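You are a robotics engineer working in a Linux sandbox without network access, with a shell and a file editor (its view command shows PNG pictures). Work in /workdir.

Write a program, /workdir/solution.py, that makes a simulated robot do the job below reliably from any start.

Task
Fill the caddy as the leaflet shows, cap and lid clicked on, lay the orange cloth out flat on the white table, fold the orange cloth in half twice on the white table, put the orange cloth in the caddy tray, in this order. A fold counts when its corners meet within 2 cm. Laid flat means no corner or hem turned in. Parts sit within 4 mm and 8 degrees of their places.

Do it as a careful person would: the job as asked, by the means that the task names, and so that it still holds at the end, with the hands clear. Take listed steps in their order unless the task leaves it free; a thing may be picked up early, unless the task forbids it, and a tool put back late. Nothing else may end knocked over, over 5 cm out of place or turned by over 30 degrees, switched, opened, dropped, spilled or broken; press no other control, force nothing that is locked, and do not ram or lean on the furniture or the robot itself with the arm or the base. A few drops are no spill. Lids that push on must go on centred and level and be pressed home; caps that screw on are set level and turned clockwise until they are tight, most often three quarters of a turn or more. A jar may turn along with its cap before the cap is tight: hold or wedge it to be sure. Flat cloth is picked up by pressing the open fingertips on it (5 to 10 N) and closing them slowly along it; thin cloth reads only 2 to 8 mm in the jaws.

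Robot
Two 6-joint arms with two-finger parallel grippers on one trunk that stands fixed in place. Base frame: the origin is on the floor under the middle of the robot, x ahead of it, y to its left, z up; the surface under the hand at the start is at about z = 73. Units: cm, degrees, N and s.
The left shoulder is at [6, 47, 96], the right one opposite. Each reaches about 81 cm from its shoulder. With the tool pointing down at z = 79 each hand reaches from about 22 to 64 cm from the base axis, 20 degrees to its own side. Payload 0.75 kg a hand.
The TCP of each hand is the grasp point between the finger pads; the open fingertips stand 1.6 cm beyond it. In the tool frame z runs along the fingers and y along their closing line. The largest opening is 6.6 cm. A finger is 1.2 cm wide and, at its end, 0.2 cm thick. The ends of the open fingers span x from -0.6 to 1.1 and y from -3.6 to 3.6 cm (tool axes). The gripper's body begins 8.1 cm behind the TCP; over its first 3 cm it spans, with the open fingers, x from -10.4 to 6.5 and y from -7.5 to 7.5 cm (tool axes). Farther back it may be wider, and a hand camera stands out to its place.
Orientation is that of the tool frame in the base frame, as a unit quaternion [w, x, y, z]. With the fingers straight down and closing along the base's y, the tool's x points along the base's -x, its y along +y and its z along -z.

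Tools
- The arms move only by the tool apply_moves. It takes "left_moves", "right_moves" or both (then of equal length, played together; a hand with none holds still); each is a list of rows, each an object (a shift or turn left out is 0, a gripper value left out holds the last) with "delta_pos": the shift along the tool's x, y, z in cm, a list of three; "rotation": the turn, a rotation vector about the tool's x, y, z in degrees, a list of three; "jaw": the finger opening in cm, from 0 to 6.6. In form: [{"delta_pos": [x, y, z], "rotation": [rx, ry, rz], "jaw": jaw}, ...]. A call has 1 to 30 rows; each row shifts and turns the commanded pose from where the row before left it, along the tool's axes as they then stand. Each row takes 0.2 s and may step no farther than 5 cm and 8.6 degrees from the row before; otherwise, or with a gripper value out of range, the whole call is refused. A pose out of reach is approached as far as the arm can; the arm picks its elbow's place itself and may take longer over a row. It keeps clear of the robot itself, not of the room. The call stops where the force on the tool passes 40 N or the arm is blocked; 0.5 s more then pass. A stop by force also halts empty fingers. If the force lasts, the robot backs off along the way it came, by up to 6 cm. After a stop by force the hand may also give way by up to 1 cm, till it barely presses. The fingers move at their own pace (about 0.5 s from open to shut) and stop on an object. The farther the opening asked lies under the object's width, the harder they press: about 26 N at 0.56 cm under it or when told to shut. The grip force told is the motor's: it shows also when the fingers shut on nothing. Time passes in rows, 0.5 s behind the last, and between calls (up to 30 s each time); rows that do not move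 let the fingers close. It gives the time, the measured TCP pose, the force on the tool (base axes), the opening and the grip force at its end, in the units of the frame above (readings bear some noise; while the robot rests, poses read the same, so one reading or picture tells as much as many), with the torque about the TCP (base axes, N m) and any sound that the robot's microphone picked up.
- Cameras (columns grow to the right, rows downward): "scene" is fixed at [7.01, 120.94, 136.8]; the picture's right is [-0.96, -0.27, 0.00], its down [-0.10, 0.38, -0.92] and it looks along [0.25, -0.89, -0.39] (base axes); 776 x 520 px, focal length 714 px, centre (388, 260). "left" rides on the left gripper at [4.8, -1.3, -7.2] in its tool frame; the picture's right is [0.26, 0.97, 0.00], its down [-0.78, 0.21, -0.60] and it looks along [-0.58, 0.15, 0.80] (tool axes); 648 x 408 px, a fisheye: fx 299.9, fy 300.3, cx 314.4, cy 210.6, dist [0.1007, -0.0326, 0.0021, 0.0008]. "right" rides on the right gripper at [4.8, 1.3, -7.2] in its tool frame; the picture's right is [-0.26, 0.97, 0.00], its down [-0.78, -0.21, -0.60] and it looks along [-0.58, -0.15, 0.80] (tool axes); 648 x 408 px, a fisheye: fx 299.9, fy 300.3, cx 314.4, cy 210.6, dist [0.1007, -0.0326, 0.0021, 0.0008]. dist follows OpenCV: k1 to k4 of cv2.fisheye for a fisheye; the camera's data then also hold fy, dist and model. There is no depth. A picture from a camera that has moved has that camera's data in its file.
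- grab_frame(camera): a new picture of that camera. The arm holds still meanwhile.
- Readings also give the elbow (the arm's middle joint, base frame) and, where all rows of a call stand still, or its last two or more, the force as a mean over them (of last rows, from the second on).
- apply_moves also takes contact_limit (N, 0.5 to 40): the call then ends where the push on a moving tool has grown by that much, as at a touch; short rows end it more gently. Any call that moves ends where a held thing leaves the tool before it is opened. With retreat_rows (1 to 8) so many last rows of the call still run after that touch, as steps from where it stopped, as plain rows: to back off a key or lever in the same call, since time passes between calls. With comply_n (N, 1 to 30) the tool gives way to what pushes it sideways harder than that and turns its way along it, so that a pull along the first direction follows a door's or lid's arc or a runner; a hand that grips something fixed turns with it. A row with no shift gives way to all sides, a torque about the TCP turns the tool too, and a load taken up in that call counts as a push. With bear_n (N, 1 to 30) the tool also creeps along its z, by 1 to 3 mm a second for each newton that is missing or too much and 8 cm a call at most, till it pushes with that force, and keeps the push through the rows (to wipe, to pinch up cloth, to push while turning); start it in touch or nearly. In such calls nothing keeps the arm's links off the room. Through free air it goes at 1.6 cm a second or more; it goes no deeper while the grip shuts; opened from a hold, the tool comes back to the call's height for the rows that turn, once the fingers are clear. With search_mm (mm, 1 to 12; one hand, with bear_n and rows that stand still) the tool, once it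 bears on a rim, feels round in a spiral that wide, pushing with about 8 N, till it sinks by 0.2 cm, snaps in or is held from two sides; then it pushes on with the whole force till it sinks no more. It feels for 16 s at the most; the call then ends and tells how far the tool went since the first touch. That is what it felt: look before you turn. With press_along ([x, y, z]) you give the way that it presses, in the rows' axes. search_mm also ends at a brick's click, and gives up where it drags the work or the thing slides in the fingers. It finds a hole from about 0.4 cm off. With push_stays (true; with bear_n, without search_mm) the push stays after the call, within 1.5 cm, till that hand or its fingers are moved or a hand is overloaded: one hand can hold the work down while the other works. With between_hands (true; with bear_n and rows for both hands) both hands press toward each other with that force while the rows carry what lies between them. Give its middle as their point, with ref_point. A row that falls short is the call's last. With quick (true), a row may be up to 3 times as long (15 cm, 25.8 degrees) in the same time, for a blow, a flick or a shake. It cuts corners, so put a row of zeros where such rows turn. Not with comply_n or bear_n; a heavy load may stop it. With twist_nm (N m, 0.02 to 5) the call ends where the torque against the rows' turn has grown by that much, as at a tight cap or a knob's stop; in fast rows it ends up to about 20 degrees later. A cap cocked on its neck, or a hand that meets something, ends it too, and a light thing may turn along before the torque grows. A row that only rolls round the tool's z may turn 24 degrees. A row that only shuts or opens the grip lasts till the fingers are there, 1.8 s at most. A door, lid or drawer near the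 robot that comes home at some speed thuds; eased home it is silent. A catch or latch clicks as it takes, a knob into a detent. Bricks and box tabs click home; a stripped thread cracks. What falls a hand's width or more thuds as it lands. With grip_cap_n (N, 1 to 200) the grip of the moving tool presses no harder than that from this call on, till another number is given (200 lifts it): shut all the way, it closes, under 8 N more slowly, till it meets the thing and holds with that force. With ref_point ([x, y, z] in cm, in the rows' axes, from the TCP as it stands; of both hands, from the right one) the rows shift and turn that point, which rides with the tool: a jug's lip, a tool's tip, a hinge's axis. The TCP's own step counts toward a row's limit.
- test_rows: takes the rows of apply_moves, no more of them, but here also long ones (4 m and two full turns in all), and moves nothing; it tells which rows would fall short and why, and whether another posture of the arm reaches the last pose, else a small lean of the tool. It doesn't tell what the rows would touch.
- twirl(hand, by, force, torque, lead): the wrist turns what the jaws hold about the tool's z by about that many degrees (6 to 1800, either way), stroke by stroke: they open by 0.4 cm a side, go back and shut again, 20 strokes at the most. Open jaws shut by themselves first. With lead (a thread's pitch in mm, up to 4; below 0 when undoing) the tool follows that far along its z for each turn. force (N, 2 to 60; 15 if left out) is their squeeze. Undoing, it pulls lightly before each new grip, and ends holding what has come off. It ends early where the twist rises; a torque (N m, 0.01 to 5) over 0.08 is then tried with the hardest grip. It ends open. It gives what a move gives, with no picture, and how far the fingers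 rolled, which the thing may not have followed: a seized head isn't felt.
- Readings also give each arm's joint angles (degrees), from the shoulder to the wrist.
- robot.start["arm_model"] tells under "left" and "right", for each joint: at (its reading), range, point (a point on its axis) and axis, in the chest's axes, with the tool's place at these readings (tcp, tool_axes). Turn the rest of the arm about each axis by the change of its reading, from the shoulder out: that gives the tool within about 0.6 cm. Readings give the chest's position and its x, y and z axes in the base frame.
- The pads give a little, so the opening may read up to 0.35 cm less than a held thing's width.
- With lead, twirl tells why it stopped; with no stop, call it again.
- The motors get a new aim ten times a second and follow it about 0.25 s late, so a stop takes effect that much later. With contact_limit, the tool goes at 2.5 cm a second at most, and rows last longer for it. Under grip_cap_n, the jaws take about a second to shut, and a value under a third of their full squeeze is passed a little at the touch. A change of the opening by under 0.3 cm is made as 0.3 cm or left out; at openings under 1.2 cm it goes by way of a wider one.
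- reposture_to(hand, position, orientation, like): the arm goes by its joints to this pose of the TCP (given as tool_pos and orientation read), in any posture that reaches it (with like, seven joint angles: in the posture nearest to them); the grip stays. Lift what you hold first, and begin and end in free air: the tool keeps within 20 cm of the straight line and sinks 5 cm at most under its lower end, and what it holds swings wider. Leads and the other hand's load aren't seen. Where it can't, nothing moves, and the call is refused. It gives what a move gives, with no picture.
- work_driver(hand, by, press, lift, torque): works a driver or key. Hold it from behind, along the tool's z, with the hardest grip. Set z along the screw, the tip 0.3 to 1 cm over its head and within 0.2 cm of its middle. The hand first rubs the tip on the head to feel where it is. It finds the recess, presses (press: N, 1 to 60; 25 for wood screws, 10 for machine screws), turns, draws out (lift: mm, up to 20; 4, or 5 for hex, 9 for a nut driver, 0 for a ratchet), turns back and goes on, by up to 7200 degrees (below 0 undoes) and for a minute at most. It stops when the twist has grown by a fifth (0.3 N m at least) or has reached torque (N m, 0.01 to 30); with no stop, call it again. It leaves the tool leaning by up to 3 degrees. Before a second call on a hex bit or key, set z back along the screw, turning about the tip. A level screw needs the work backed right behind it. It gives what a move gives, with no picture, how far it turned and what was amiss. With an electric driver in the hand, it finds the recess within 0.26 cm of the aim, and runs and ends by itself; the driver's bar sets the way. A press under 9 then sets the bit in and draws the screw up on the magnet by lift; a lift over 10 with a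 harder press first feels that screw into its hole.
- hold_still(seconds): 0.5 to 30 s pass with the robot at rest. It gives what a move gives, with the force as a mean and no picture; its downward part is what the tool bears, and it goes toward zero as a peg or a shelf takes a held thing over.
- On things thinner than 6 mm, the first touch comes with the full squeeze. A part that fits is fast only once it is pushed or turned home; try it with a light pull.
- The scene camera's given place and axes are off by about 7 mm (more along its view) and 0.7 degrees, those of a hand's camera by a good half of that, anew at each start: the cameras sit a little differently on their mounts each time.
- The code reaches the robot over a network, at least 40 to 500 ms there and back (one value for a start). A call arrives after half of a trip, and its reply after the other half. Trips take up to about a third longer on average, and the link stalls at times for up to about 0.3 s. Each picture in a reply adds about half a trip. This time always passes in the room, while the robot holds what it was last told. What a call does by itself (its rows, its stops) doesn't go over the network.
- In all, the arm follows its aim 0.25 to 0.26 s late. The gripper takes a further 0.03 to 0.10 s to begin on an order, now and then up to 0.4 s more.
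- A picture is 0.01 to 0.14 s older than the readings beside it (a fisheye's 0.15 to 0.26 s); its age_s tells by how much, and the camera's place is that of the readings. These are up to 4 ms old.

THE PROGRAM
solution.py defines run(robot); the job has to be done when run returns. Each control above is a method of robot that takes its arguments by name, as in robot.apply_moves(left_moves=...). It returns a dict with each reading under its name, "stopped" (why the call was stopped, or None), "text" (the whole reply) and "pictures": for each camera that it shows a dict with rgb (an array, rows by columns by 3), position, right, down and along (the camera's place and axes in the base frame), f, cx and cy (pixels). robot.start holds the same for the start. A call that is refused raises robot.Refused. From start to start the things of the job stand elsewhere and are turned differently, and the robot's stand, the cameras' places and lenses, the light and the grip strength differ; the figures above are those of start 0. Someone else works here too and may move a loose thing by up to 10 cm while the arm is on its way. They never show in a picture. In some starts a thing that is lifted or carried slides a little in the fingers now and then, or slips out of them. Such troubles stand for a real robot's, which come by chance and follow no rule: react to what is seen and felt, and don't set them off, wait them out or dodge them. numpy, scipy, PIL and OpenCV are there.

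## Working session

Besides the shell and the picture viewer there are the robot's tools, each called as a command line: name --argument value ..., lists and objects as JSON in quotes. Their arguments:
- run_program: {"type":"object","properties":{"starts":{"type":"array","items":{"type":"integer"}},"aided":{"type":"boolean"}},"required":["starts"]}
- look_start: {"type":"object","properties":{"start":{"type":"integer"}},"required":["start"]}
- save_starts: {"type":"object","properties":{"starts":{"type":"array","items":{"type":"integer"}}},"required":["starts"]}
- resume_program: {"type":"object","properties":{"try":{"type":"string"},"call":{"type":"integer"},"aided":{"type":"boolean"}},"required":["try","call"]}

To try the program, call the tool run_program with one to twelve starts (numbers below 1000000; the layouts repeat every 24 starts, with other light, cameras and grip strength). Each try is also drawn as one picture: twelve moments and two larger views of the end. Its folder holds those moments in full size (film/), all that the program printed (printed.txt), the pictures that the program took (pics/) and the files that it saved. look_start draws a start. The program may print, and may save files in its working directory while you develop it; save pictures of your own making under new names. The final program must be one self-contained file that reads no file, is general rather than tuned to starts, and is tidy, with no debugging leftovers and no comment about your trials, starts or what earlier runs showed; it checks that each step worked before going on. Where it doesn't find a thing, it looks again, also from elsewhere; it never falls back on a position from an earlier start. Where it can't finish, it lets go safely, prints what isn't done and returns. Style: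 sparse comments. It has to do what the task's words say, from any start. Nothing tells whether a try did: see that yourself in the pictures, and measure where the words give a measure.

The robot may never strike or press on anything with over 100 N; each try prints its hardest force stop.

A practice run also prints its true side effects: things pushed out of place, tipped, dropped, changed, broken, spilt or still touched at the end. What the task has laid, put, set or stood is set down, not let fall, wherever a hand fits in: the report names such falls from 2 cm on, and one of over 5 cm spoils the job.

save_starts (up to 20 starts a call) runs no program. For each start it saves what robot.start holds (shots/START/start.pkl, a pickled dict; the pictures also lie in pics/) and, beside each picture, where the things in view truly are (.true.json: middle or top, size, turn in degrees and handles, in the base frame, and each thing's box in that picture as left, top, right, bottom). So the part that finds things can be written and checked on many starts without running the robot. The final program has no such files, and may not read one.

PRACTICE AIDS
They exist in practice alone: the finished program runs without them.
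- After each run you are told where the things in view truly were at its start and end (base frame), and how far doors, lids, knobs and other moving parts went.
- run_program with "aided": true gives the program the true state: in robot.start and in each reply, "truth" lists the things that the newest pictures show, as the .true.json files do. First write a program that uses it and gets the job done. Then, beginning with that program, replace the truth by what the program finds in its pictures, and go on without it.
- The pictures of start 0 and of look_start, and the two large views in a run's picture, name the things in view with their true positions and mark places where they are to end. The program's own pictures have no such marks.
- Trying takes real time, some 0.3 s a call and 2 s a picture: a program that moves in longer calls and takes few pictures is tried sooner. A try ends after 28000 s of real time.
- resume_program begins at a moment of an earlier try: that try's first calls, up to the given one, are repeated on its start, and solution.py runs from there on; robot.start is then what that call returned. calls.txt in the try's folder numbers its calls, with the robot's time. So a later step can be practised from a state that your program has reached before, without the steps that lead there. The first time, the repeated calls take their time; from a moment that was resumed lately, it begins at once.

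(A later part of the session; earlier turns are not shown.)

```bash
cd /workdir; cat src/a_core.py src/b_view.py src/d_arm.py
```

```text
import itertools
import math

import cv2
import numpy as np
from scipy import ndimage
from scipy.optimize import least_squares
from scipy.spatial.transform import Rotation

UP = np.array([0.0, 0.0, 1.0])
TABLE = 73.0
UPPER_ARM, FOREARM, HAND, LOWEST_RISE = 30.59, 30.0, 19.97, 8.7


class Trouble(Exception):
    """A step that cannot be finished."""


def vec(*a):
    return np.array(a, float)


def norm(v):
    return float(np.linalg.norm(v))


def unit(v):
    return np.asarray(v, float) / max(norm(v), 1e-9)


def at(xy, z):
    return vec(xy[0], xy[1], z)


def wrap(a, period=360.0):
    return (a + period / 2) % period - period / 2


def heading(v):
    return math.degrees(math.atan2(v[1], v[0]))


def toward(angle):
    return vec(math.cos(math.radians(angle)), math.sin(math.radians(angle)))


def turn(rotvec_deg):
    return Rotation.from_rotvec(np.radians(rotvec_deg)).as_matrix()


def turn_of(matrix):
    return np.degrees(Rotation.from_matrix(matrix).as_rotvec())


def tipped(tilt):
    return turn([tilt[1], -tilt[0], 0])


def attitude(yaw, tilt=(0, 0)):
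    """Tool axes. The camera looks toward yaw; the fingers are tipped toward tilt, by its length in degrees."""
    return tipped(tilt) @ turn([0, 0, yaw]) @ np.diag([-1.0, 1.0, -1.0])


def angles_of(R):
    tilt = math.degrees(math.acos(np.clip(-R[2, 2], -1, 1))) * unit(R[:2, 2])
    return heading(-(tipped(tilt).T @ R)[:, 0]), tilt


def pose(p, yaw, tilt=(0, 0)):
    """A hand's pose as six numbers that may be interpolated."""
    return np.r_[p, yaw, tilt].astype(float)


def axes(q):
    return attitude(q[3], q[4:])


# ---------------------------------------------------------------- pictures

COLOURS = {'red': (3, 9, 0.35), 'orange': (23.5, 9, 0.33), 'yellow': (52, 8, 0.45), 'blue': (209, 12, 0.33),
           'purple': (275, 20, 0.25)}  # hue, its tolerance, least saturation


class View:
    """A picture and the pose of the camera that took it."""

    def __init__(self, picture):
        self.rgb = cv2.GaussianBlur(np.asarray(picture['rgb'], np.float32), (0, 0), 0.8)
        self.grey = self.rgb.mean(2)
        u, _, vt = np.linalg.svd(np.column_stack([picture['right'], picture['down'], picture['along']]))
        self.R, self.p = u @ vt, vec(*picture['position'])
        self.focal = vec(picture['f'], picture.get('fy', picture['f']))
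        self.centre = vec(picture['cx'], picture['cy'])
        self.angle = np.linspace(0, 1.5, 600)
        if picture.get('model') == 'fisheye':
            self.radius = self.angle * np.polyval(np.r_[np.ravel(picture['dist'])[::-1], 1], self.angle ** 2)
        else:
            self.radius = np.tan(self.angle)
        rows, cols = np.indices(self.grey.shape)
        self.clear = np.hypot((cols - self.centre[0]) / self.focal[0], (rows - self.centre[1]) / self.focal[1]) < 1.08
        self.clear[:2] = self.clear[-2:] = self.clear[:, :2] = self.clear[:, -2:] = False
        px = self.rgb[::4, ::4][self.clear[::4, ::4]]
        plain = np.ptp(px, axis=1) < 0.35 * px.max(1) + 1
        px = px[plain] if plain.sum() > 200 else px
        self.white = np.median(px[px.mean(1) >= np.percentile(px.mean(1), 70)], 0) + 1
        self.hsv = cv2.cvtColor((self.rgb / self.white).astype(np.float32), cv2.COLOR_RGB2HSV)

    def tint(self, colour):
        """How strongly each pixel shows a colour."""
        if colour == 'white':
            return 0.5 * (1 - self.hsv[..., 1]) * self.hsv[..., 2]
        hue, tolerance, _ = COLOURS[colour]
        off = np.abs(wrap(self.hsv[..., 0] - hue)) / tolerance
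        return self.hsv[..., 1] * self.hsv[..., 2] * np.clip(2 - off, 0, 1)

    def mask(self, colour):
        hue, tolerance, least = COLOURS[colour]
        h, s, v = np.moveaxis(self.hsv, -1, 0)
        return (np.abs(wrap(h - hue)) < tolerance) & (s > least) & (s * v > 0.07)

    def image_of(self, local):
        r = np.hypot(local[..., 0], local[..., 1]) + 1e-9
        scale = np.interp(np.arctan2(r, local[..., 2]), self.angle, self.radius) / r
        return self.centre + self.focal * local[..., :2] * scale[..., None]

    def pixels(self, points):
        return self.image_of((np.asarray(points, float) - self.p) @ self.R)

    def rays(self, pixels):
        q = (np.asarray(pixels, float) - self.centre) / self.focal
        r = np.hypot(q[..., 0], q[..., 1]) + 1e-9
        angle = np.interp(r, self.radius, self.angle)
        return np.concatenate([q * (np.sin(angle) / r)[..., None], np.cos(angle)[..., None]], -1) @ self.R.T

    def on_level(self, pixels, z):
        d = self.rays(pixels)
        return self.p + d * ((z - self.p[2]) / np.minimum(d[..., 2], -1e-3))[..., None]

    def sees(self, pixels):
        return sample(self.clear.view(np.uint8), pixels, cv2.INTER_NEAREST) > 0


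def sample(image, pixels, mode=cv2.INTER_LINEAR):
    q = np.asarray(pixels, np.float32)
    flat = q.reshape(-1, 2)
    padded = np.zeros((max(1, -(-len(flat) // 256)) * 256, 2), np.float32)
    padded[:len(flat)] = flat
    out = cv2.remap(image, padded.reshape(-1, 256, 2), None, mode)
    return out.reshape(-1, *image.shape[2:])[:len(flat)].reshape(q.shape[:-1] + image.shape[2:])


def segment(a, b, step):
    """Points along a line, each with a close neighbour that gives its direction."""
    a, b = np.asarray(a, float), np.asarray(b, float)
    n = max(2, int(norm(b - a) / step))
    points = a + np.outer((np.arange(n) + 0.5) / n, b - a)
    return np.stack([points, points + 0.01 * unit(b - a)], 1)


def arc(centre, radius, start=0.0, end=2 * math.pi, n=48):
    a = (start + (end - start) * (np.arange(n) + 0.5) / n)[:, None] + vec(0, 0.01 * np.sign(end - start))
    return centre + radius * np.stack([np.cos(a), np.sin(a), 0 * a], -1)


def normals_of(pairs):
    t = pairs[:, 1] - pairs[:, 0]
    return np.column_stack([t[:, 1], -t[:, 0]]) / (np.linalg.norm(t, axis=1, keepdims=True) + 1e-12)


def nearest_edges(image, pixels, normals, signs, reach, least):
    """Offset along each normal to the best step of the given sign, and whether there is one."""
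    steps = np.arange(-reach - 2, reach + 3)
    profile = sample(image, pixels[:, None] + steps[None, :, None] * normals[:, None])
    slope = (profile[:, 2:] - profile[:, :-2]) * np.reshape(signs, (-1, 1))
    left, mid, right = slope[:, :-2], slope[:, 1:-1], slope[:, 2:]
    steps = steps[2:-2]
    peaks = np.where((mid >= left) & (mid > right) & (mid > least), np.sqrt(np.abs(mid)), 0)
    peaks = peaks * np.exp(-0.5 * (steps / (0.6 * reach + 0.5)) ** 2)
    k, rows = peaks.argmax(1), np.arange(len(pixels))
    a, b, c = left[rows, k], mid[rows, k], right[rows, k]
    return steps[k] + np.clip(0.5 * (c - a) / np.maximum(2 * b - a - c, 1e-6), -0.5, 0.5), peaks[rows, k] > 0


def fit_edges(image, edges, x, prior, reaches, least):
    """Fits parameters x so that a model's edges lie on the picture's.

    edges(x) gives the signs of the edges in view and a function from parameters to their pixel pairs.
    prior is (mean, spread) of x. Gives x, the share of edge points that fit, and their number.
    """
    x = np.array(x, float)
    mean, spread = (np.asarray(a, float) for a in prior)
    share, count = 0.0, 0
    for reach in reaches:
        signs, place = edges(x)
        if len(signs) < 8:
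            return x, 0.0, 0
        pairs = place(x)
        base, normals = pairs[:, 0], normals_of(pairs)
        offset, found = nearest_edges(image, base, normals, signs, reach, least)
        jac = np.column_stack([((place(x + 1e-3 * e)[:, 0] - base) * normals).sum(1) / 1e-3 for e in np.eye(len(x))])
        step, miss = np.zeros(len(x)), offset
        for width in (reach, 0.5 * reach, 0.3 * reach, 0.2 * reach + 0.2):
            w = found / (1 + (miss / width) ** 2) ** 2 / (0.15 * reach + 0.7) ** 2
            step = np.linalg.solve(jac.T @ (w[:, None] * jac) + np.diag(spread ** -2),
                                   jac.T @ (w * offset) + (mean - x) * spread ** -2)
            miss = offset - jac @ step
        x = x + step
        count = int((found & (np.abs(miss) < 1.2)).sum())
        share = count / len(signs)
    return x, share, count


# ---------------------------------------------------------------- the arms

def raised(q, by):
    return q + vec(0, 0, by, 0, 0, 0)


def tip_of(q):
    return q[:3] + axes(q) @ PAD


def tip_pose(p, yaw, tilt=(0, 0)):
    return pose(p - attitude(yaw, tilt) @ PAD, yaw, tilt)


def clearance(q, gap, balls):
    """Least distance from the hand at a pose to balls (x, y, z, radius)."""
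    x, y, z = ((balls[:, :3] - q[:3]) @ axes(q)).T
    y, back = np.abs(y), np.clip(PAD[2] - z, 0, 7)

    def box(x0, x1, y0, y1, end):
        return np.linalg.norm([np.maximum(np.maximum(x0 - x, x - x1), 0), np.maximum(np.maximum(y0 - y, y - y1), 0),
                               np.maximum(z - end, 0)], axis=0)

    fingers = box(-0.16 - 0.4 * back, 0.83 + 0.31 * back, gap / 2, gap / 2 + 0.25 + 0.41 * back, PAD[2])
    body = np.minimum.reduce([box(-3.5, 3.5, 0, 7.5, -8), box(-10.4, 0, 0, 3.2, -8), box(0, 6.5, 0, 3.2, -6.3)])
    return float((np.minimum(fingers, body) - balls[:, 3]).min())


def hand_balls(q):
    balls = np.array([(0, 0, -1, 2.8), (0, 0, -5.5, 4), (0, 5, -10, 3), (0, -5, -10, 3), (-7.5, 0, -11, 3.3),
                      (4, 0, -9, 2.8), (0, 0, -12, 4.5), (0, 0, -19, 4.5)])
    return np.column_stack([q[:3] + balls[:, :3] @ axes(q).T, balls[:, 3]])


class Arm:
    """One arm. Poses are true ones: the readings, corrected by what the camera has shown."""

    def __init__(self, rig, side):
        self.rig, self.side, self.sign = rig, side, 1 if side == 'left' else -1
        self.shoulder = vec(*rig.robot.start['arm_model'][side]['point'][1]) + rig.robot.start['chest position']
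        self.mount = Mount(side)
        self.twist, self.shift = np.eye(3), np.zeros(3)
        self.read(rig.robot.start)
        self.sync()

    def read(self, reply):
        w, x, y, z = reply[self.side + '_orientation']
        self.read_p, self.read_R = vec(*reply[self.side + '_tool_pos']), Rotation.from_quat([x, y, z, w]).as_matrix()
        self.gap, self.force = reply[self.side + '_finger_gap'], vec(*reply[self.side + '_force'])

    def sync(self):
        self.aim_p, self.aim_R = self.read_p, self.read_R

    def bound_drift(self):
        """In free air the command lies no farther from the reading than friction can hold the arm."""
        self.aim_p = self.read_p + np.clip(self.aim_p - self.read_p, (-0.7, -0.7, -0.6), (0.7, 0.7, 1.6))

    @property
    def p(self):
        return self.read_p + self.shift

    @property
    def R(self):
        return self.twist @ self.read_R

    def as_pose(self, p, R):
        yaw, tilt = angles_of(R)
        return pose(p, self.azimuth(p) + wrap(yaw - self.azimuth(p)), tilt)

    @property
    def now(self):
        return self.as_pose(self.p, self.R)

    @property
    def aim(self):
        return self.as_pose(self.aim_p + self.shift, self.twist @ self.aim_R)

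    def azimuth(self, p):
        return heading(p[:2] - self.shoulder[:2])

    def spare(self, q):
        """By about how many cm a pose lies within reach and within the wrist's ranges."""
        _, across, along = (self.twist.T @ axes(q)).T
        wrist = q[:3] - self.shift - HAND * along - self.shoulder
        r, z, span = norm(wrist[:2]), wrist[2], norm(wrist)
        rise = heading((r, z)) + math.degrees(math.acos(min(1.0, span / (UPPER_ARM + FOREARM))))
        elbow = UPPER_ARM * toward(rise)
        forearm = unit(wrist - at(elbow[0] * unit(wrist[:2]), elbow[1]))
        hinge = unit(np.cross(forearm, along))
        bend, roll = (math.degrees(math.acos(np.clip(c, -1, 1))) for c in
                      (forearm @ along, hinge @ unit(np.cross(UP, wrist))))
        yaw = q[3] - self.azimuth(q)
        spin = yaw + wrap(heading((hinge @ across, np.cross(across, hinge) @ along)) - yaw)
        outer = UPPER_ARM + FOREARM - span
        if heading((r, z)) < LOWEST_RISE and r > UPPER_ARM:
            outer = FOREARM - norm(vec(r, z) - UPPER_ARM * toward(LOWEST_RISE))
        return min(outer, span - 16, (bend - 15) / 5, (124 - bend) / 3, (140 - roll) / 8, (172 - abs(spin)) / 5)

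    def eased(self, q, spare=1.0, most=70):
        """The pose, leaned outward about the fingertips as far as is needed to reach it."""
        tip, best = tip_of(q), q
        for lean in np.arange(0, min(most, 38 + 3 * (tip[2] - TABLE)) - norm(q[4:]), 1.5):
            best = max(best, tip_pose(tip, q[3], q[4:] + lean * toward(self.azimuth(tip))), key=self.spare)
            if self.spare(best) >= spare:
                break
        return best

    def tip_at(self, p, yaw=None, tilt=(0, 0)):
        return self.eased(tip_pose(p, self.azimuth(p) if yaw is None else self.yaw_at(p, yaw), tilt))

    def viewing(self, target, height, yaw, tilt=(0, 0)):
        """A pose that shows the target just short of the gap between the fingers, the camera so far above it."""
        R = attitude(yaw, tilt)
        ray = R @ self.mount.R @ vec(0, -0.25, 1)
        return pose(target + ray * height / ray[2] - R @ self.mount.p, yaw, tilt)

    def yaw_at(self, p, yaw):
        return self.azimuth(p) + wrap(yaw - self.azimuth(p))

    @property
    def tip(self):
        return self.p + self.R @ PAD

    def rows(self, poses, jaw=None):
        rows = []
        for q in poses:
            p, R = q[:3] - self.shift, self.twist.T @ axes(q)
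            row = {'delta_pos': ((p - self.aim_p) @ self.aim_R).tolist(), 'rotation': turn_of(self.aim_R.T @ R).tolist()}
            rows.append(row if jaw is None else dict(row, jaw=float(jaw)))
            self.aim_p, self.aim_R = p, R
        return rows

    def go(self, *way, **options):
        return self.rig.go({self: way}, **options)

    def by(self, shift, **options):
        return self.go(self.aim + np.r_[shift, 0, 0, 0], **options)

    def miss(self, q):
        """What the hand lacks sideways of a pose that it was sent to."""
        return np.r_[(tip_of(q) - self.tip)[:2], 0, 0, 0, 0]

    def jaw(self, opening, **options):
        return self.go(self.aim, jaw=opening, **options)

    def press(self, force, poses=(), rest=0, jaws=(), **options):
        """Bears down with a force: at rest, then through poses, then while the jaws move."""
        down = -self.twist.T @ UP
        along = (down @ self.aim_R).tolist()
        rows = [{}] * rest + self.rows(poses) + [{'jaw': float(j), 'delta_pos': [0, 0, 0.002]} for j in jaws]
        stopped = self.rig.play({self: rows}, bear_n=force, press_along=along, **options)
        if not stopped:
            self.aim_p = self.aim_p + down * ((self.read_p - self.aim_p) @ down + 0.2 + force / 15)
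        return stopped

    def look(self):
        """A picture whose pose is that of the hand as corrected so far."""
        if self.gap > 2:
            self.bound_drift()
        return self.placed(View(self.rig.robot.grab_frame(camera=self.side)['pictures'][self.side]))

    def placed(self, view):
        if self.mount.share < 0.85 and self.gap > 2:
            self.mount.measure(view, self.gap)
        view.read_p, view.read_R = self.read_p, self.read_R
        view.tool_p, view.tool_R = self.p, self.R
        view.p, view.R = self.p + self.R @ self.mount.p, self.R @ self.mount.R
        view.clear &= ~self.mount.fingers(view, self.gap)
        return view

    def correct(self, view):
        """Takes the hand's true pose from a view that was located."""
        view.tool_R = view.R @ self.mount.R.T
        view.tool_p = view.p - view.tool_R @ self.mount.p
        self.twist, self.shift = view.tool_R @ view.read_R.T, view.tool_p - view.read_p


def in_steps(paths, cm, degrees):
    fine = {arm: path[:1] for arm, path in paths.items()}
    for goals in list(zip(*paths.values()))[1:]:
        spans = [goal - fine[arm][-1] for arm, goal in zip(paths, goals)]
        n = max(1, *(math.ceil(max(norm(s[:3]) / cm, norm(s[3:]) / degrees)) for s in spans))
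        for arm, span in zip(paths, spans):
            fine[arm] += [fine[arm][-1] + span * k / n for k in range(1, n + 1)]
    return fine


class Rig:
    def __init__(self, robot):
        self.robot = robot
        self.left, self.right = Arm(self, 'left'), Arm(self, 'right')
        self.arms = (self.left, self.right)
        self.heard = ''

    def go(self, ways, step=4.0, jaw=None, rest=0, **options):
        """Moves hands through equally many poses, in time with each other. Gives why it stopped, or None."""
        paths = in_steps({arm: [arm.aim, *way] for arm, way in ways.items()}, step, 7.0)
        paths = in_steps({arm: path[:1] + [arm.eased(q, 0.5) for q in path[1:]] for arm, path in paths.items()}, 4.9, 8.2)
        return self.play({arm: arm.rows(path[1:] + [path[-1]] * rest, jaw) for arm, path in paths.items()}, **options)

    def play(self, rows, **options):
        self.heard = ''
        for k in range(0, max(map(len, rows.values())), 30):
            reply = self.robot.apply_moves(**{arm.side + '_moves': r[k:k + 30] for arm, r in rows.items()}, **options)
            self.heard += reply['text']
            stopped = reply['stopped'] or ('out of reach' if 'out of reach' in reply['text'] else None)
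            for arm in self.arms:
                arm.read(reply)
                if arm in rows and stopped:
                    arm.sync()
            if stopped:
                return stopped
        return None
```

```bash
cd /workdir; cat src/c_models.py src/e_cell.py
```

```text
# ---------------------------------------------------------------- the hand as its camera sees it

PAD = vec(0.33, 0.0, 1.66)
BLADE = [(0.83, 0, 1.66), (0.83, 0.22, 1.66), (-0.16, 0, 1.66), (-0.16, 0.22, 1.66), (1.48, 1.55, -1.5),
         (-1.81, 0.46, -3), (2.06, 2.72, -4.3), (2.06, 0.8, -4.3), (-3, 0.9, -6.4), (0, 0.9, -7), (0, 3, -7)]
KNUCKLE = [(x, y, z) for y in (0.6, 2.9) for x, z in
           ((2.1, -4.3), (2.6, -4.4), (2.9, -4.75), (3.0, -5.2), (2.9, -5.6), (2.1, -8), (1, -7.5), (1.3, -4.8))]


class Mount:
    """Where a hand's camera sits in the tool frame, measured on the fingers in its picture."""

    def __init__(self, side):
        s = 1 if side == 'left' else -1
        self.told_p = vec(4.84, -1.27 * s, -7.25)
        self.told_R = turn([0, 0, -14.94 * s]) @ np.array([[0, -0.8013, -0.5982], [1, 0, 0], [0, -0.5982, 0.8013]])
        self.told_R = Rotation.from_matrix(self.told_R).as_matrix()
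        self.p, self.R, self.share = self.told_p, self.told_R, 0.6

    def measure(self, view, gap):
        pairs, signs = [], []
        for s in (-1, 1):
            a, a2, b, _, d, c = (np.array(BLADE[:6]) + [0, gap / 2, 0]) * [1, s, 1]
            for piece in (segment(a, b, 0.1)[1:-1], segment(b, c, 0.25)[1:], segment(d, a2, 0.18)[:-1]):
                pairs.append(piece)
                signs += [-s] * len(piece)
        pairs, signs = np.concatenate(pairs), np.array(signs)

        def place(x):
            return view.image_of((pairs - self.told_p - x[:3]) @ (turn(x[3:]) @ self.told_R))

        def contrast(x):
            q = place(x)
            n = 3 * normals_of(q) * signs[:, None]
            return np.clip(sample(shade, q[:, 0] + n) - sample(shade, q[:, 0] - n), -0.2, 0.8).mean()

        shade, span = np.log(view.grey + 8), np.arange(-1.0, 1.01, 0.1)
        first = max((vec(dx, dy, dz, 0, 0, 0) for dx in span for dy in span for dz in (-0.5, 0, 0.5)), key=contrast)
        x, share, _ = fit_edges(view.grey, lambda x: (signs, place), first, (np.zeros(6), [0.3] * 6), (8, 5, 3, 2), 8)
        if share > self.share:
            self.p, self.R, self.share = self.told_p + x[:3], turn(x[3:]) @ self.told_R, share

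    def fingers(self, view, gap):
        mask = np.zeros(view.grey.shape, np.uint8)
        for s in (-1, 1):
            for body in (BLADE, KNUCKLE):
                corners = (np.array(body) + [0, gap / 2, 0]) * [1, s, 1]
                points = (corners[:, None] + corners[None]).reshape(-1, 3) / 2
                cv2.fillConvexPoly(mask, cv2.convexHull(np.int32(view.image_of((points - self.p) @ self.R))), 1)
        return cv2.dilate(mask, np.ones((7, 7), np.uint8)) > 0


# ---------------------------------------------------------------- the caddy (origin: under the tray's middle)

class Caddy:
    HALF, WALL, HEIGHT, FLOOR, END = 9.43, 0.45, 2.17, 0.5, 15.18
    SOCKETS = {'tin': (12.28, -5.8, 2.23, 2.67, 1.7), 'brush': (12.28, 0.0, 0.68, 1.12, 3.6),
               'spray': (12.28, 5.97, 1.62, 2.05, 3.6)}

    def __init__(self, xy=(0, 0), yaw=0.0):
        self.origin, self.yaw = at(xy, TABLE), yaw
        h, i = self.HALF, self.HALF - self.WALL
        self.boxes = [((-h, -h, 0), (h, h, self.FLOOR), 0.36), ((h, -h, 0), (self.END, h, self.FLOOR), 0.3)]
        for lo, hi in (((-h, -h), (-i, h)), ((i, -h), (h, h)), ((-h, -h), (h, -i)), ((-h, i), (h, h))):
            self.boxes.append(((*lo, 0), (*hi, self.HEIGHT), 0.42))
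        pieces = []
        for half in (h, i):
            corners = [(-half, -half), (half, -half), (half, half), (-half, half)]
            pieces += [segment(at(corners[k - 1], self.HEIGHT), at(corners[k], self.HEIGHT), 0.45) for k in range(4)]
        plate = [(h, -h), (self.END, -h), (self.END, h), (h, h)]
        pieces += [segment(at(plate[k], self.FLOOR), at(plate[k + 1], self.FLOOR), 0.45) for k in range(3)]
        for x, y, inner, outer, top in self.SOCKETS.values():
            pieces += [arc(vec(x, y, top), r, n=int(16 + 12 * r)) for r in (inner, outer)]
        self.pairs = np.concatenate(pieces)

    def world(self, points):
        return self.origin + np.asarray(points, float) @ turn([0, 0, self.yaw]).T

    def local(self, points):
        return (np.asarray(points, float) - self.origin) @ turn([0, 0, self.yaw])

    def cast(self, eye, rays):
        """Range and rough brightness of what each ray meets."""
        far, shade = np.full(len(rays), 1e3), np.ones(len(rays))

        def meet(t, valid, value):
            nearer = valid & (t > 0) & (t < far)
            far[nearer] = t[nearer]
            shade[nearer] = np.broadcast_to(value, t.shape)[nearer]

        rays = np.where(np.abs(rays) < 1e-9, 1e-9, rays)
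        for lo, hi, top_shade in self.boxes:
            a, b = (np.array(lo) - eye) / rays, (np.array(hi) - eye) / rays
            enter = np.minimum(a, b)
            meet(enter.max(1), enter.max(1) < np.maximum(a, b).min(1), np.where(enter.argmax(1) == 2, top_shade, 0.2))
        for x, y, inner, outer, top in self.SOCKETS.values():
            o, d = eye[:2] - (x, y), rays[:, :2]
            t = (top - eye[2]) / rays[:, 2]
            r = np.linalg.norm(o + d * t[:, None], axis=1)
            meet(t, (r > inner) & (r < outer), 0.42)
            dd, od = (d * d).sum(1), d @ o
            for radius, sign in ((outer, -1), (inner, 1)):
                root = od ** 2 - dd * (o @ o - radius ** 2)
                t = (-od + sign * np.sqrt(np.abs(root))) / dd
                z = eye[2] + t * rays[:, 2]
                meet(t, (root > 0) & (z > 0) & (z < top), 0.2)
        return far, shade

    def edges_seen(self, view):
        """Indices of the edge points in view, and whether each gets brighter or darker along its normal."""
        q = view.pixels(self.world(self.pairs))
        eye, n = self.local(view.p), normals_of(q)
        to_points = self.pairs[:, 0] - eye
        reach = np.linalg.norm(to_points, axis=1)
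        shown = (self.cast(eye, to_points / reach[:, None])[0] > reach - 0.15) & view.sees(q[:, 0])
        before, after = (self.cast(eye, view.rays(q[:, 0] + s * n) @ turn([0, 0, self.yaw]))[1] for s in (-1.0, 1.0))
        keep = np.flatnonzero(shown & (np.abs(after - before) > 0.1))
        return keep, np.sign(after - before)[keep]

    def locate(self, view, pivot, slack, tilt=1.0, guesses=1):
        """Moves the view's pose, turning about the pivot, till the caddy's edges fit.

        Gives the share of the edge points that fit, and their number.
        """
        R0, p0 = view.R, view.p
        points = self.world(self.pairs)

        def placed(x):
            E = turn(x[3:])
            return E @ R0, pivot + E @ (p0 - pivot) + x[:3]

        def image(x, keep):
            R, p = placed(x)
            return view.image_of((points[keep] - p) @ R)

        def edges(x):
            view.R, view.p = placed(x)
            keep, signs = self.edges_seen(view)
            return signs, lambda x: image(x, keep)

        keep, signs = (a[::2] for a in self.edges_seen(view))
        if len(keep) < 20:
            return 0.0, 0
        shade = np.log(view.grey + 10)
        slopes = np.dstack([np.clip(cv2.Sobel(shade, -1, *d) / 4, -0.15, 0.15) for d in ((1, 0), (0, 1))])
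        slopes = cv2.GaussianBlur(slopes * view.clear[..., None], (0, 0), 0.8)
        span = np.arange(-slack, slack + 0.01, max(0.08, slack / 16))
        shifts = np.stack(np.meshgrid(span, span), -1).reshape(-1, 2)
        tips = [(0, 0)] + [tuple(tilt * toward(a)) for a in range(0, 360, 60) if guesses > 1]
        starts = []
        for tip in tips:
            for dz in np.linspace(-0.5, 0.5, 3) * slack:
                for spin in np.linspace(-2, 2, 3 if tilt < 2 else 5) * tilt:
                    x = vec(0, 0, dz, *tip, spin)
                    q = image(x, keep)
                    drift = np.stack([(image(x + 0.1 * e, keep) - q)[:, 0] / 0.1 for e in np.eye(6)[:2]])
                    met = sample(slopes, q[:, 0] + np.tensordot(shifts, drift, 1), cv2.INTER_NEAREST)
                    score = (met * (normals_of(q) * signs[:, None])).sum((1, 2))
                    starts.append((score.max(), x + np.r_[shifts[score.argmax()], 0, 0, 0, 0]))
        starts = [x for _, x in sorted(starts, key=lambda s: -s[0])[:guesses + 1]] + [np.zeros(6)]
        prior, root = (np.zeros(6), [slack] * 3 + [tilt] * 3), np.sqrt(view.grey)
        fits = [fit_edges(root, edges, x, prior, (7, 5, 4, 3, 2, 2), 0.15) for x in starts]
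        x, share, count = max(fits, key=lambda fit: fit[2])
        view.R, view.p = placed(x)
        return share, count

    @classmethod
    def guess(cls, view):
        """The dark oblong on the light table that looks most like the caddy."""
        cell = 0.5
        grid = np.stack(np.meshgrid(np.arange(15, 85, cell), np.arange(-75, 60, cell), indexing='ij'), -1)
        px = view.pixels(np.dstack([grid, np.full(grid.shape[:2], TABLE + 1.5)]))
        dark = np.where(sample(view.hsv[..., 2], px) < 0.52, 1.0, -1.0) * view.sees(px)
        offsets = np.stack(np.meshgrid(*[np.arange(-22, 22.1, cell)] * 2, indexing='ij'), -1)
        middle, best = vec((cls.END - cls.HALF) / 2, 0), (-1e9, None)
        for yaw in range(-40, 41, 8):
            spin = turn([0, 0, yaw])[:2, :2]
            outside = (np.abs(offsets @ spin - middle) - vec((cls.END + cls.HALF) / 2, cls.HALF)).max(-1)
            score = cv2.filter2D(dark, -1, (outside < 0) - 2.0 * ((outside > 0.5) & (outside < 3)),
                                 borderType=cv2.BORDER_CONSTANT)
            if score.max() > best[0]:
                best = (score.max(), (grid.reshape(-1, 2)[score.argmax()], yaw))
        return cls(*best[1])


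# ---------------------------------------------------------------- the round parts

def frame_along(axis):
    side = unit(np.cross(vec(0.1, 1, 0), axis))
    return np.column_stack([side, np.cross(axis, side), axis])


class Part:
    """A round part, known by its coloured bands: (colour, radius, from, to, coloured on top too)."""

    def __init__(self, name, radius, height, grip, bands, foot=0.0):
        self.name, self.radius, self.height, self.grip, self.bands, self.foot = name, radius, height, grip, bands, foot
        self.base = None

    @staticmethod
    def outline(band, base, axis, eye):
        _, r, low, high, solid = band
        F = frame_along(axis)
        eye = (eye - base) @ F
        mid, half = math.atan2(eye[1], eye[0]), math.acos(min(1.0, r / max(norm(eye[:2]), 1e-6)))
        sides = [[vec(r * math.cos(a), r * math.sin(a), z) for z in (low, high)] for a in (mid + half, mid - half)]
        n = int(8 + 8 * r)
        pieces = [arc(low * UP, r, mid - half, mid + half, n)]
        if high > low:
            pieces.append(segment(*sides[0], 0.25))
        pieces.append(arc(high * UP, r, mid + half, mid - half + 2 * math.pi * solid, n + n // 2 * solid))
        if high > low:
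            pieces.append(segment(*sides[1][::-1], 0.25))
        return np.concatenate(pieces)

    def drawn(self, view, band, base, axis):
        return view.pixels(base + self.outline(band, base, axis, view.p) @ frame_along(axis).T)

    def match(self, view, mask, base, axis=UP, band=None):
        """Pixels where the colour is as foreseen, and pixels where it is or should be."""
        q = self.drawn(view, band or self.bands[0], base, axis)[:, 0]
        pad = int(3 + 0.15 * np.ptp(q, axis=0).min())
        lo = np.maximum(q.min(0).astype(int) - pad, 0)
        hi = np.minimum(q.max(0).astype(int) + pad + 1, mask.shape[::-1])
        if (hi - lo).min() < 2:
            return 0, 0
        window = np.s_[lo[1]:hi[1], lo[0]:hi[0]]
        shape = np.zeros(mask[window].shape, np.uint8)
        cv2.fillPoly(shape, [np.int32((q - lo) * 8)], 1, 8, 3)
        around = (cv2.dilate(shape, np.ones((2 * pad + 1,) * 2, np.uint8)) > 0) & view.clear[window]
        return int((mask[window] & around & (shape > 0)).sum()), int(((mask[window] | (shape > 0)) & around).sum())

    def fit(self, view, base, axis, spread, frame=np.eye(3), bands=None):
        """Fits the part near a given pose. spread: how far it may shift and turn about the frame's axes.

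        Gives its base, its axis and the share of its outline that fits.
        """
        bands, spread = bands or self.bands, np.asarray(spread, float)
        pivot, rows = base + self.grip * axis, view.grey.shape[0]
        mask = view.mask(bands[0][0])

        def placed(x):
            new_axis = turn(frame @ x[3:]) @ axis
            return pivot + frame @ x[:3] - self.grip * new_axis, new_axis

        def overlap(x):
            both, either = self.match(view, mask, *placed(x), bands[0])
            return both / (either + 20) - 0.004 * ((x / spread) ** 2).sum()

        def edges(x):
            at_base, at_axis = placed(x)
            pairs = [self.outline(band, at_base, at_axis, view.p) for band in bands]
            layer = np.concatenate([np.full(len(p), k * rows) for k, p in enumerate(pairs)])
            pairs = np.concatenate(pairs)

            def image(x):
                b, a = placed(x)
                return view.pixels(b + pairs @ frame_along(a).T)

            keep = view.sees(image(x)[:, 0])
            return np.ones(keep.sum()), lambda x: (image(x) + layer[:, None, None] * vec(0, 1))[keep]

        x = np.zeros(6)
        best = overlap(x)
        for size in (1.0, 0.5, 0.25, 0.12):
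            for _ in range(5):
                steps = [x + s * size * spread * e for e in np.eye(6)[spread > 0.11] for s in (-1, 1)]
                scores = [overlap(step) for step in steps]
                if max(scores) <= best:
                    break
                best, x = max(scores), steps[int(np.argmax(scores))]
        layers = []
        for band in bands:
            tint = view.tint(band[0])
            shown = tint[view.mask(band[0])] if band[0] in COLOURS else np.zeros(0)
            layers.append(np.tanh(tint / (0.6 * np.median(shown) if len(shown) > 30 else 0.3)))
        x, share, count = fit_edges(np.vstack(layers), edges, x, (np.zeros(6), spread), (8, 6, 4, 3, 2), 0.06)
        return *placed(x), share if count >= 12 else 0.0

    def find(self, views, allowed):
        """Where the part stands on the table, by all views together, or None."""
        colour, r, low, high, _ = self.bands[0]
        masks = [view.mask(colour) & view.clear for view in views]
        best = (0.0, None)
        for view, mask in zip(views, masks):
            joined = cv2.morphologyEx(mask.view(np.uint8), cv2.MORPH_CLOSE, np.ones((3, 3), np.uint8))
            _, _, stats, middles = cv2.connectedComponentsWithStats(joined)
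            for area, middle in zip(stats[1:, 4], middles[1:]):
                base = at(view.on_level(middle, TABLE + self.foot + (low + high) / 2), TABLE + self.foot)
                if area < 25 or not allowed(base):
                    continue
                base, _, share = self.fit(view, base, UP, [0.8, 0.8, 0.1, 0.1, 0.1, 0.1])
                both, either = self.match(view, mask, base)
                score = both / (either + 40) * (0.5 + share)
                if score < 0.45:
                    continue
                for other, other_mask in zip(views, masks):
                    if other is not view:
                        near = [self.match(other, other_mask, base + 0.7 * vec(i, j, 0))
                                for i in (-1, 0, 1) for j in (-1, 0, 1)]
                        both, either = max(near, key=lambda m: m[0] / (m[1] + 40))
                        score += 0.5 * (both - 0.35 * either) / (either + 100)
                if score > max(best[0], 0.45):
                    best = (score, base)
        return best[1]


def make_parts():
    return {part.name: part for part in (
        Part('tin', 2.15, 3.7, 2.3, [('yellow', 1.94, 3.7, 3.7, True), ('purple', 2.15, 1.1, 2.55, False)]),
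        Part('lid', 2.4, 1.3, 0.8, [('purple', 2.4, 0.0, 1.3, True)]),
        Part('brush', 0.6, 11.0, 5.8, [('red', 0.62, 1.8, 7.1, False)], foot=0.6),
        Part('spray', 1.55, 9.6, 5.6, [('blue', 1.55, 4.0, 7.0, False)]),
        Part('cap', 1.5, 3.0, 1.7, [('blue', 1.5, 0.0, 3.0, True)]))}


# ---------------------------------------------------------------- the work place

class Cell(Rig):
    """The arms, and the caddy by which their readings are corrected."""

    def __init__(self, robot):
        super().__init__(robot)
        self.caddy = None
        self.first = {arm: arm.placed(View(robot.start['pictures'][arm.side])) for arm in self.arms}

    def home(self, arm):
        return pose(arm.shoulder + vec(25, -3 * arm.sign, 4), 0)

    def park(self, *arms):
        ways = {}
        for arm in arms:
            if norm(arm.aim - self.home(arm)) > 3:
                high = arm.aim
                high[2] = max(high[2], 90)
                ways[arm] = [high, self.home(arm)]
        if ways:
            self.go(ways, step=4.8)

    def facing(self, arm, p, target):
        """A pose at p that has the target in the open part of the picture."""
        yaw = arm.azimuth(p) + np.clip(wrap(heading(target - p) - arm.azimuth(p)), -150, 150)
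        lean = math.degrees(math.atan2(norm((target - p)[:2]) + 4.8, p[2] + 7.2 - target[2])) - 22
        return pose(p, yaw, np.clip(lean, -15, 45) * toward(yaw))

    def sight(self, arm, view, slack, tilt, guesses=1):
        """Places a view by the caddy, and the hand with it."""
        before = view.R, view.p
        share, count = self.caddy.locate(view, view.tool_p, slack, tilt, guesses)
        if share < 0.45 or count < 90:
            view.R, view.p = before
            return False
        arm.correct(view)
        return True

    def find_caddy(self):
        arm, view = self.right, self.first[self.right]
        for p in ((34, -20, 108), (34, -40, 108), (34, -5, 108), None):
            self.caddy = Caddy.guess(view)
            if self.sight(arm, view, 3, 3.5, 8):
                return view
            if p is None:
                raise Trouble('the caddy was not found')
            self.park(self.left)
            arm.go(pose(p, 0, (5, 0)), rest=1)
            view = arm.look()

    def settle_frame(self, views):
        """Sets the caddy where the right hand's readings agree best with the views that were placed by it."""
        seen, read = np.array([v.tool_p for v in views]), np.array([v.read_p for v in views])
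        a, b = seen[:, :2] - seen[:, :2].mean(0), read[:, :2] - read[:, :2].mean(0)
        spin = turn([0, 0, heading((np.sum(a * b), np.sum(a[:, 0] * b[:, 1] - a[:, 1] * b[:, 0])))])
        shift = at(read.mean(0) - spin @ seen.mean(0), 0)
        self.caddy.origin = spin @ self.caddy.origin + shift
        self.caddy.yaw += turn_of(spin)[2]
        for view in views:
            view.R, view.p = spin @ view.R, spin @ view.p + shift
            self.right.correct(view)
```

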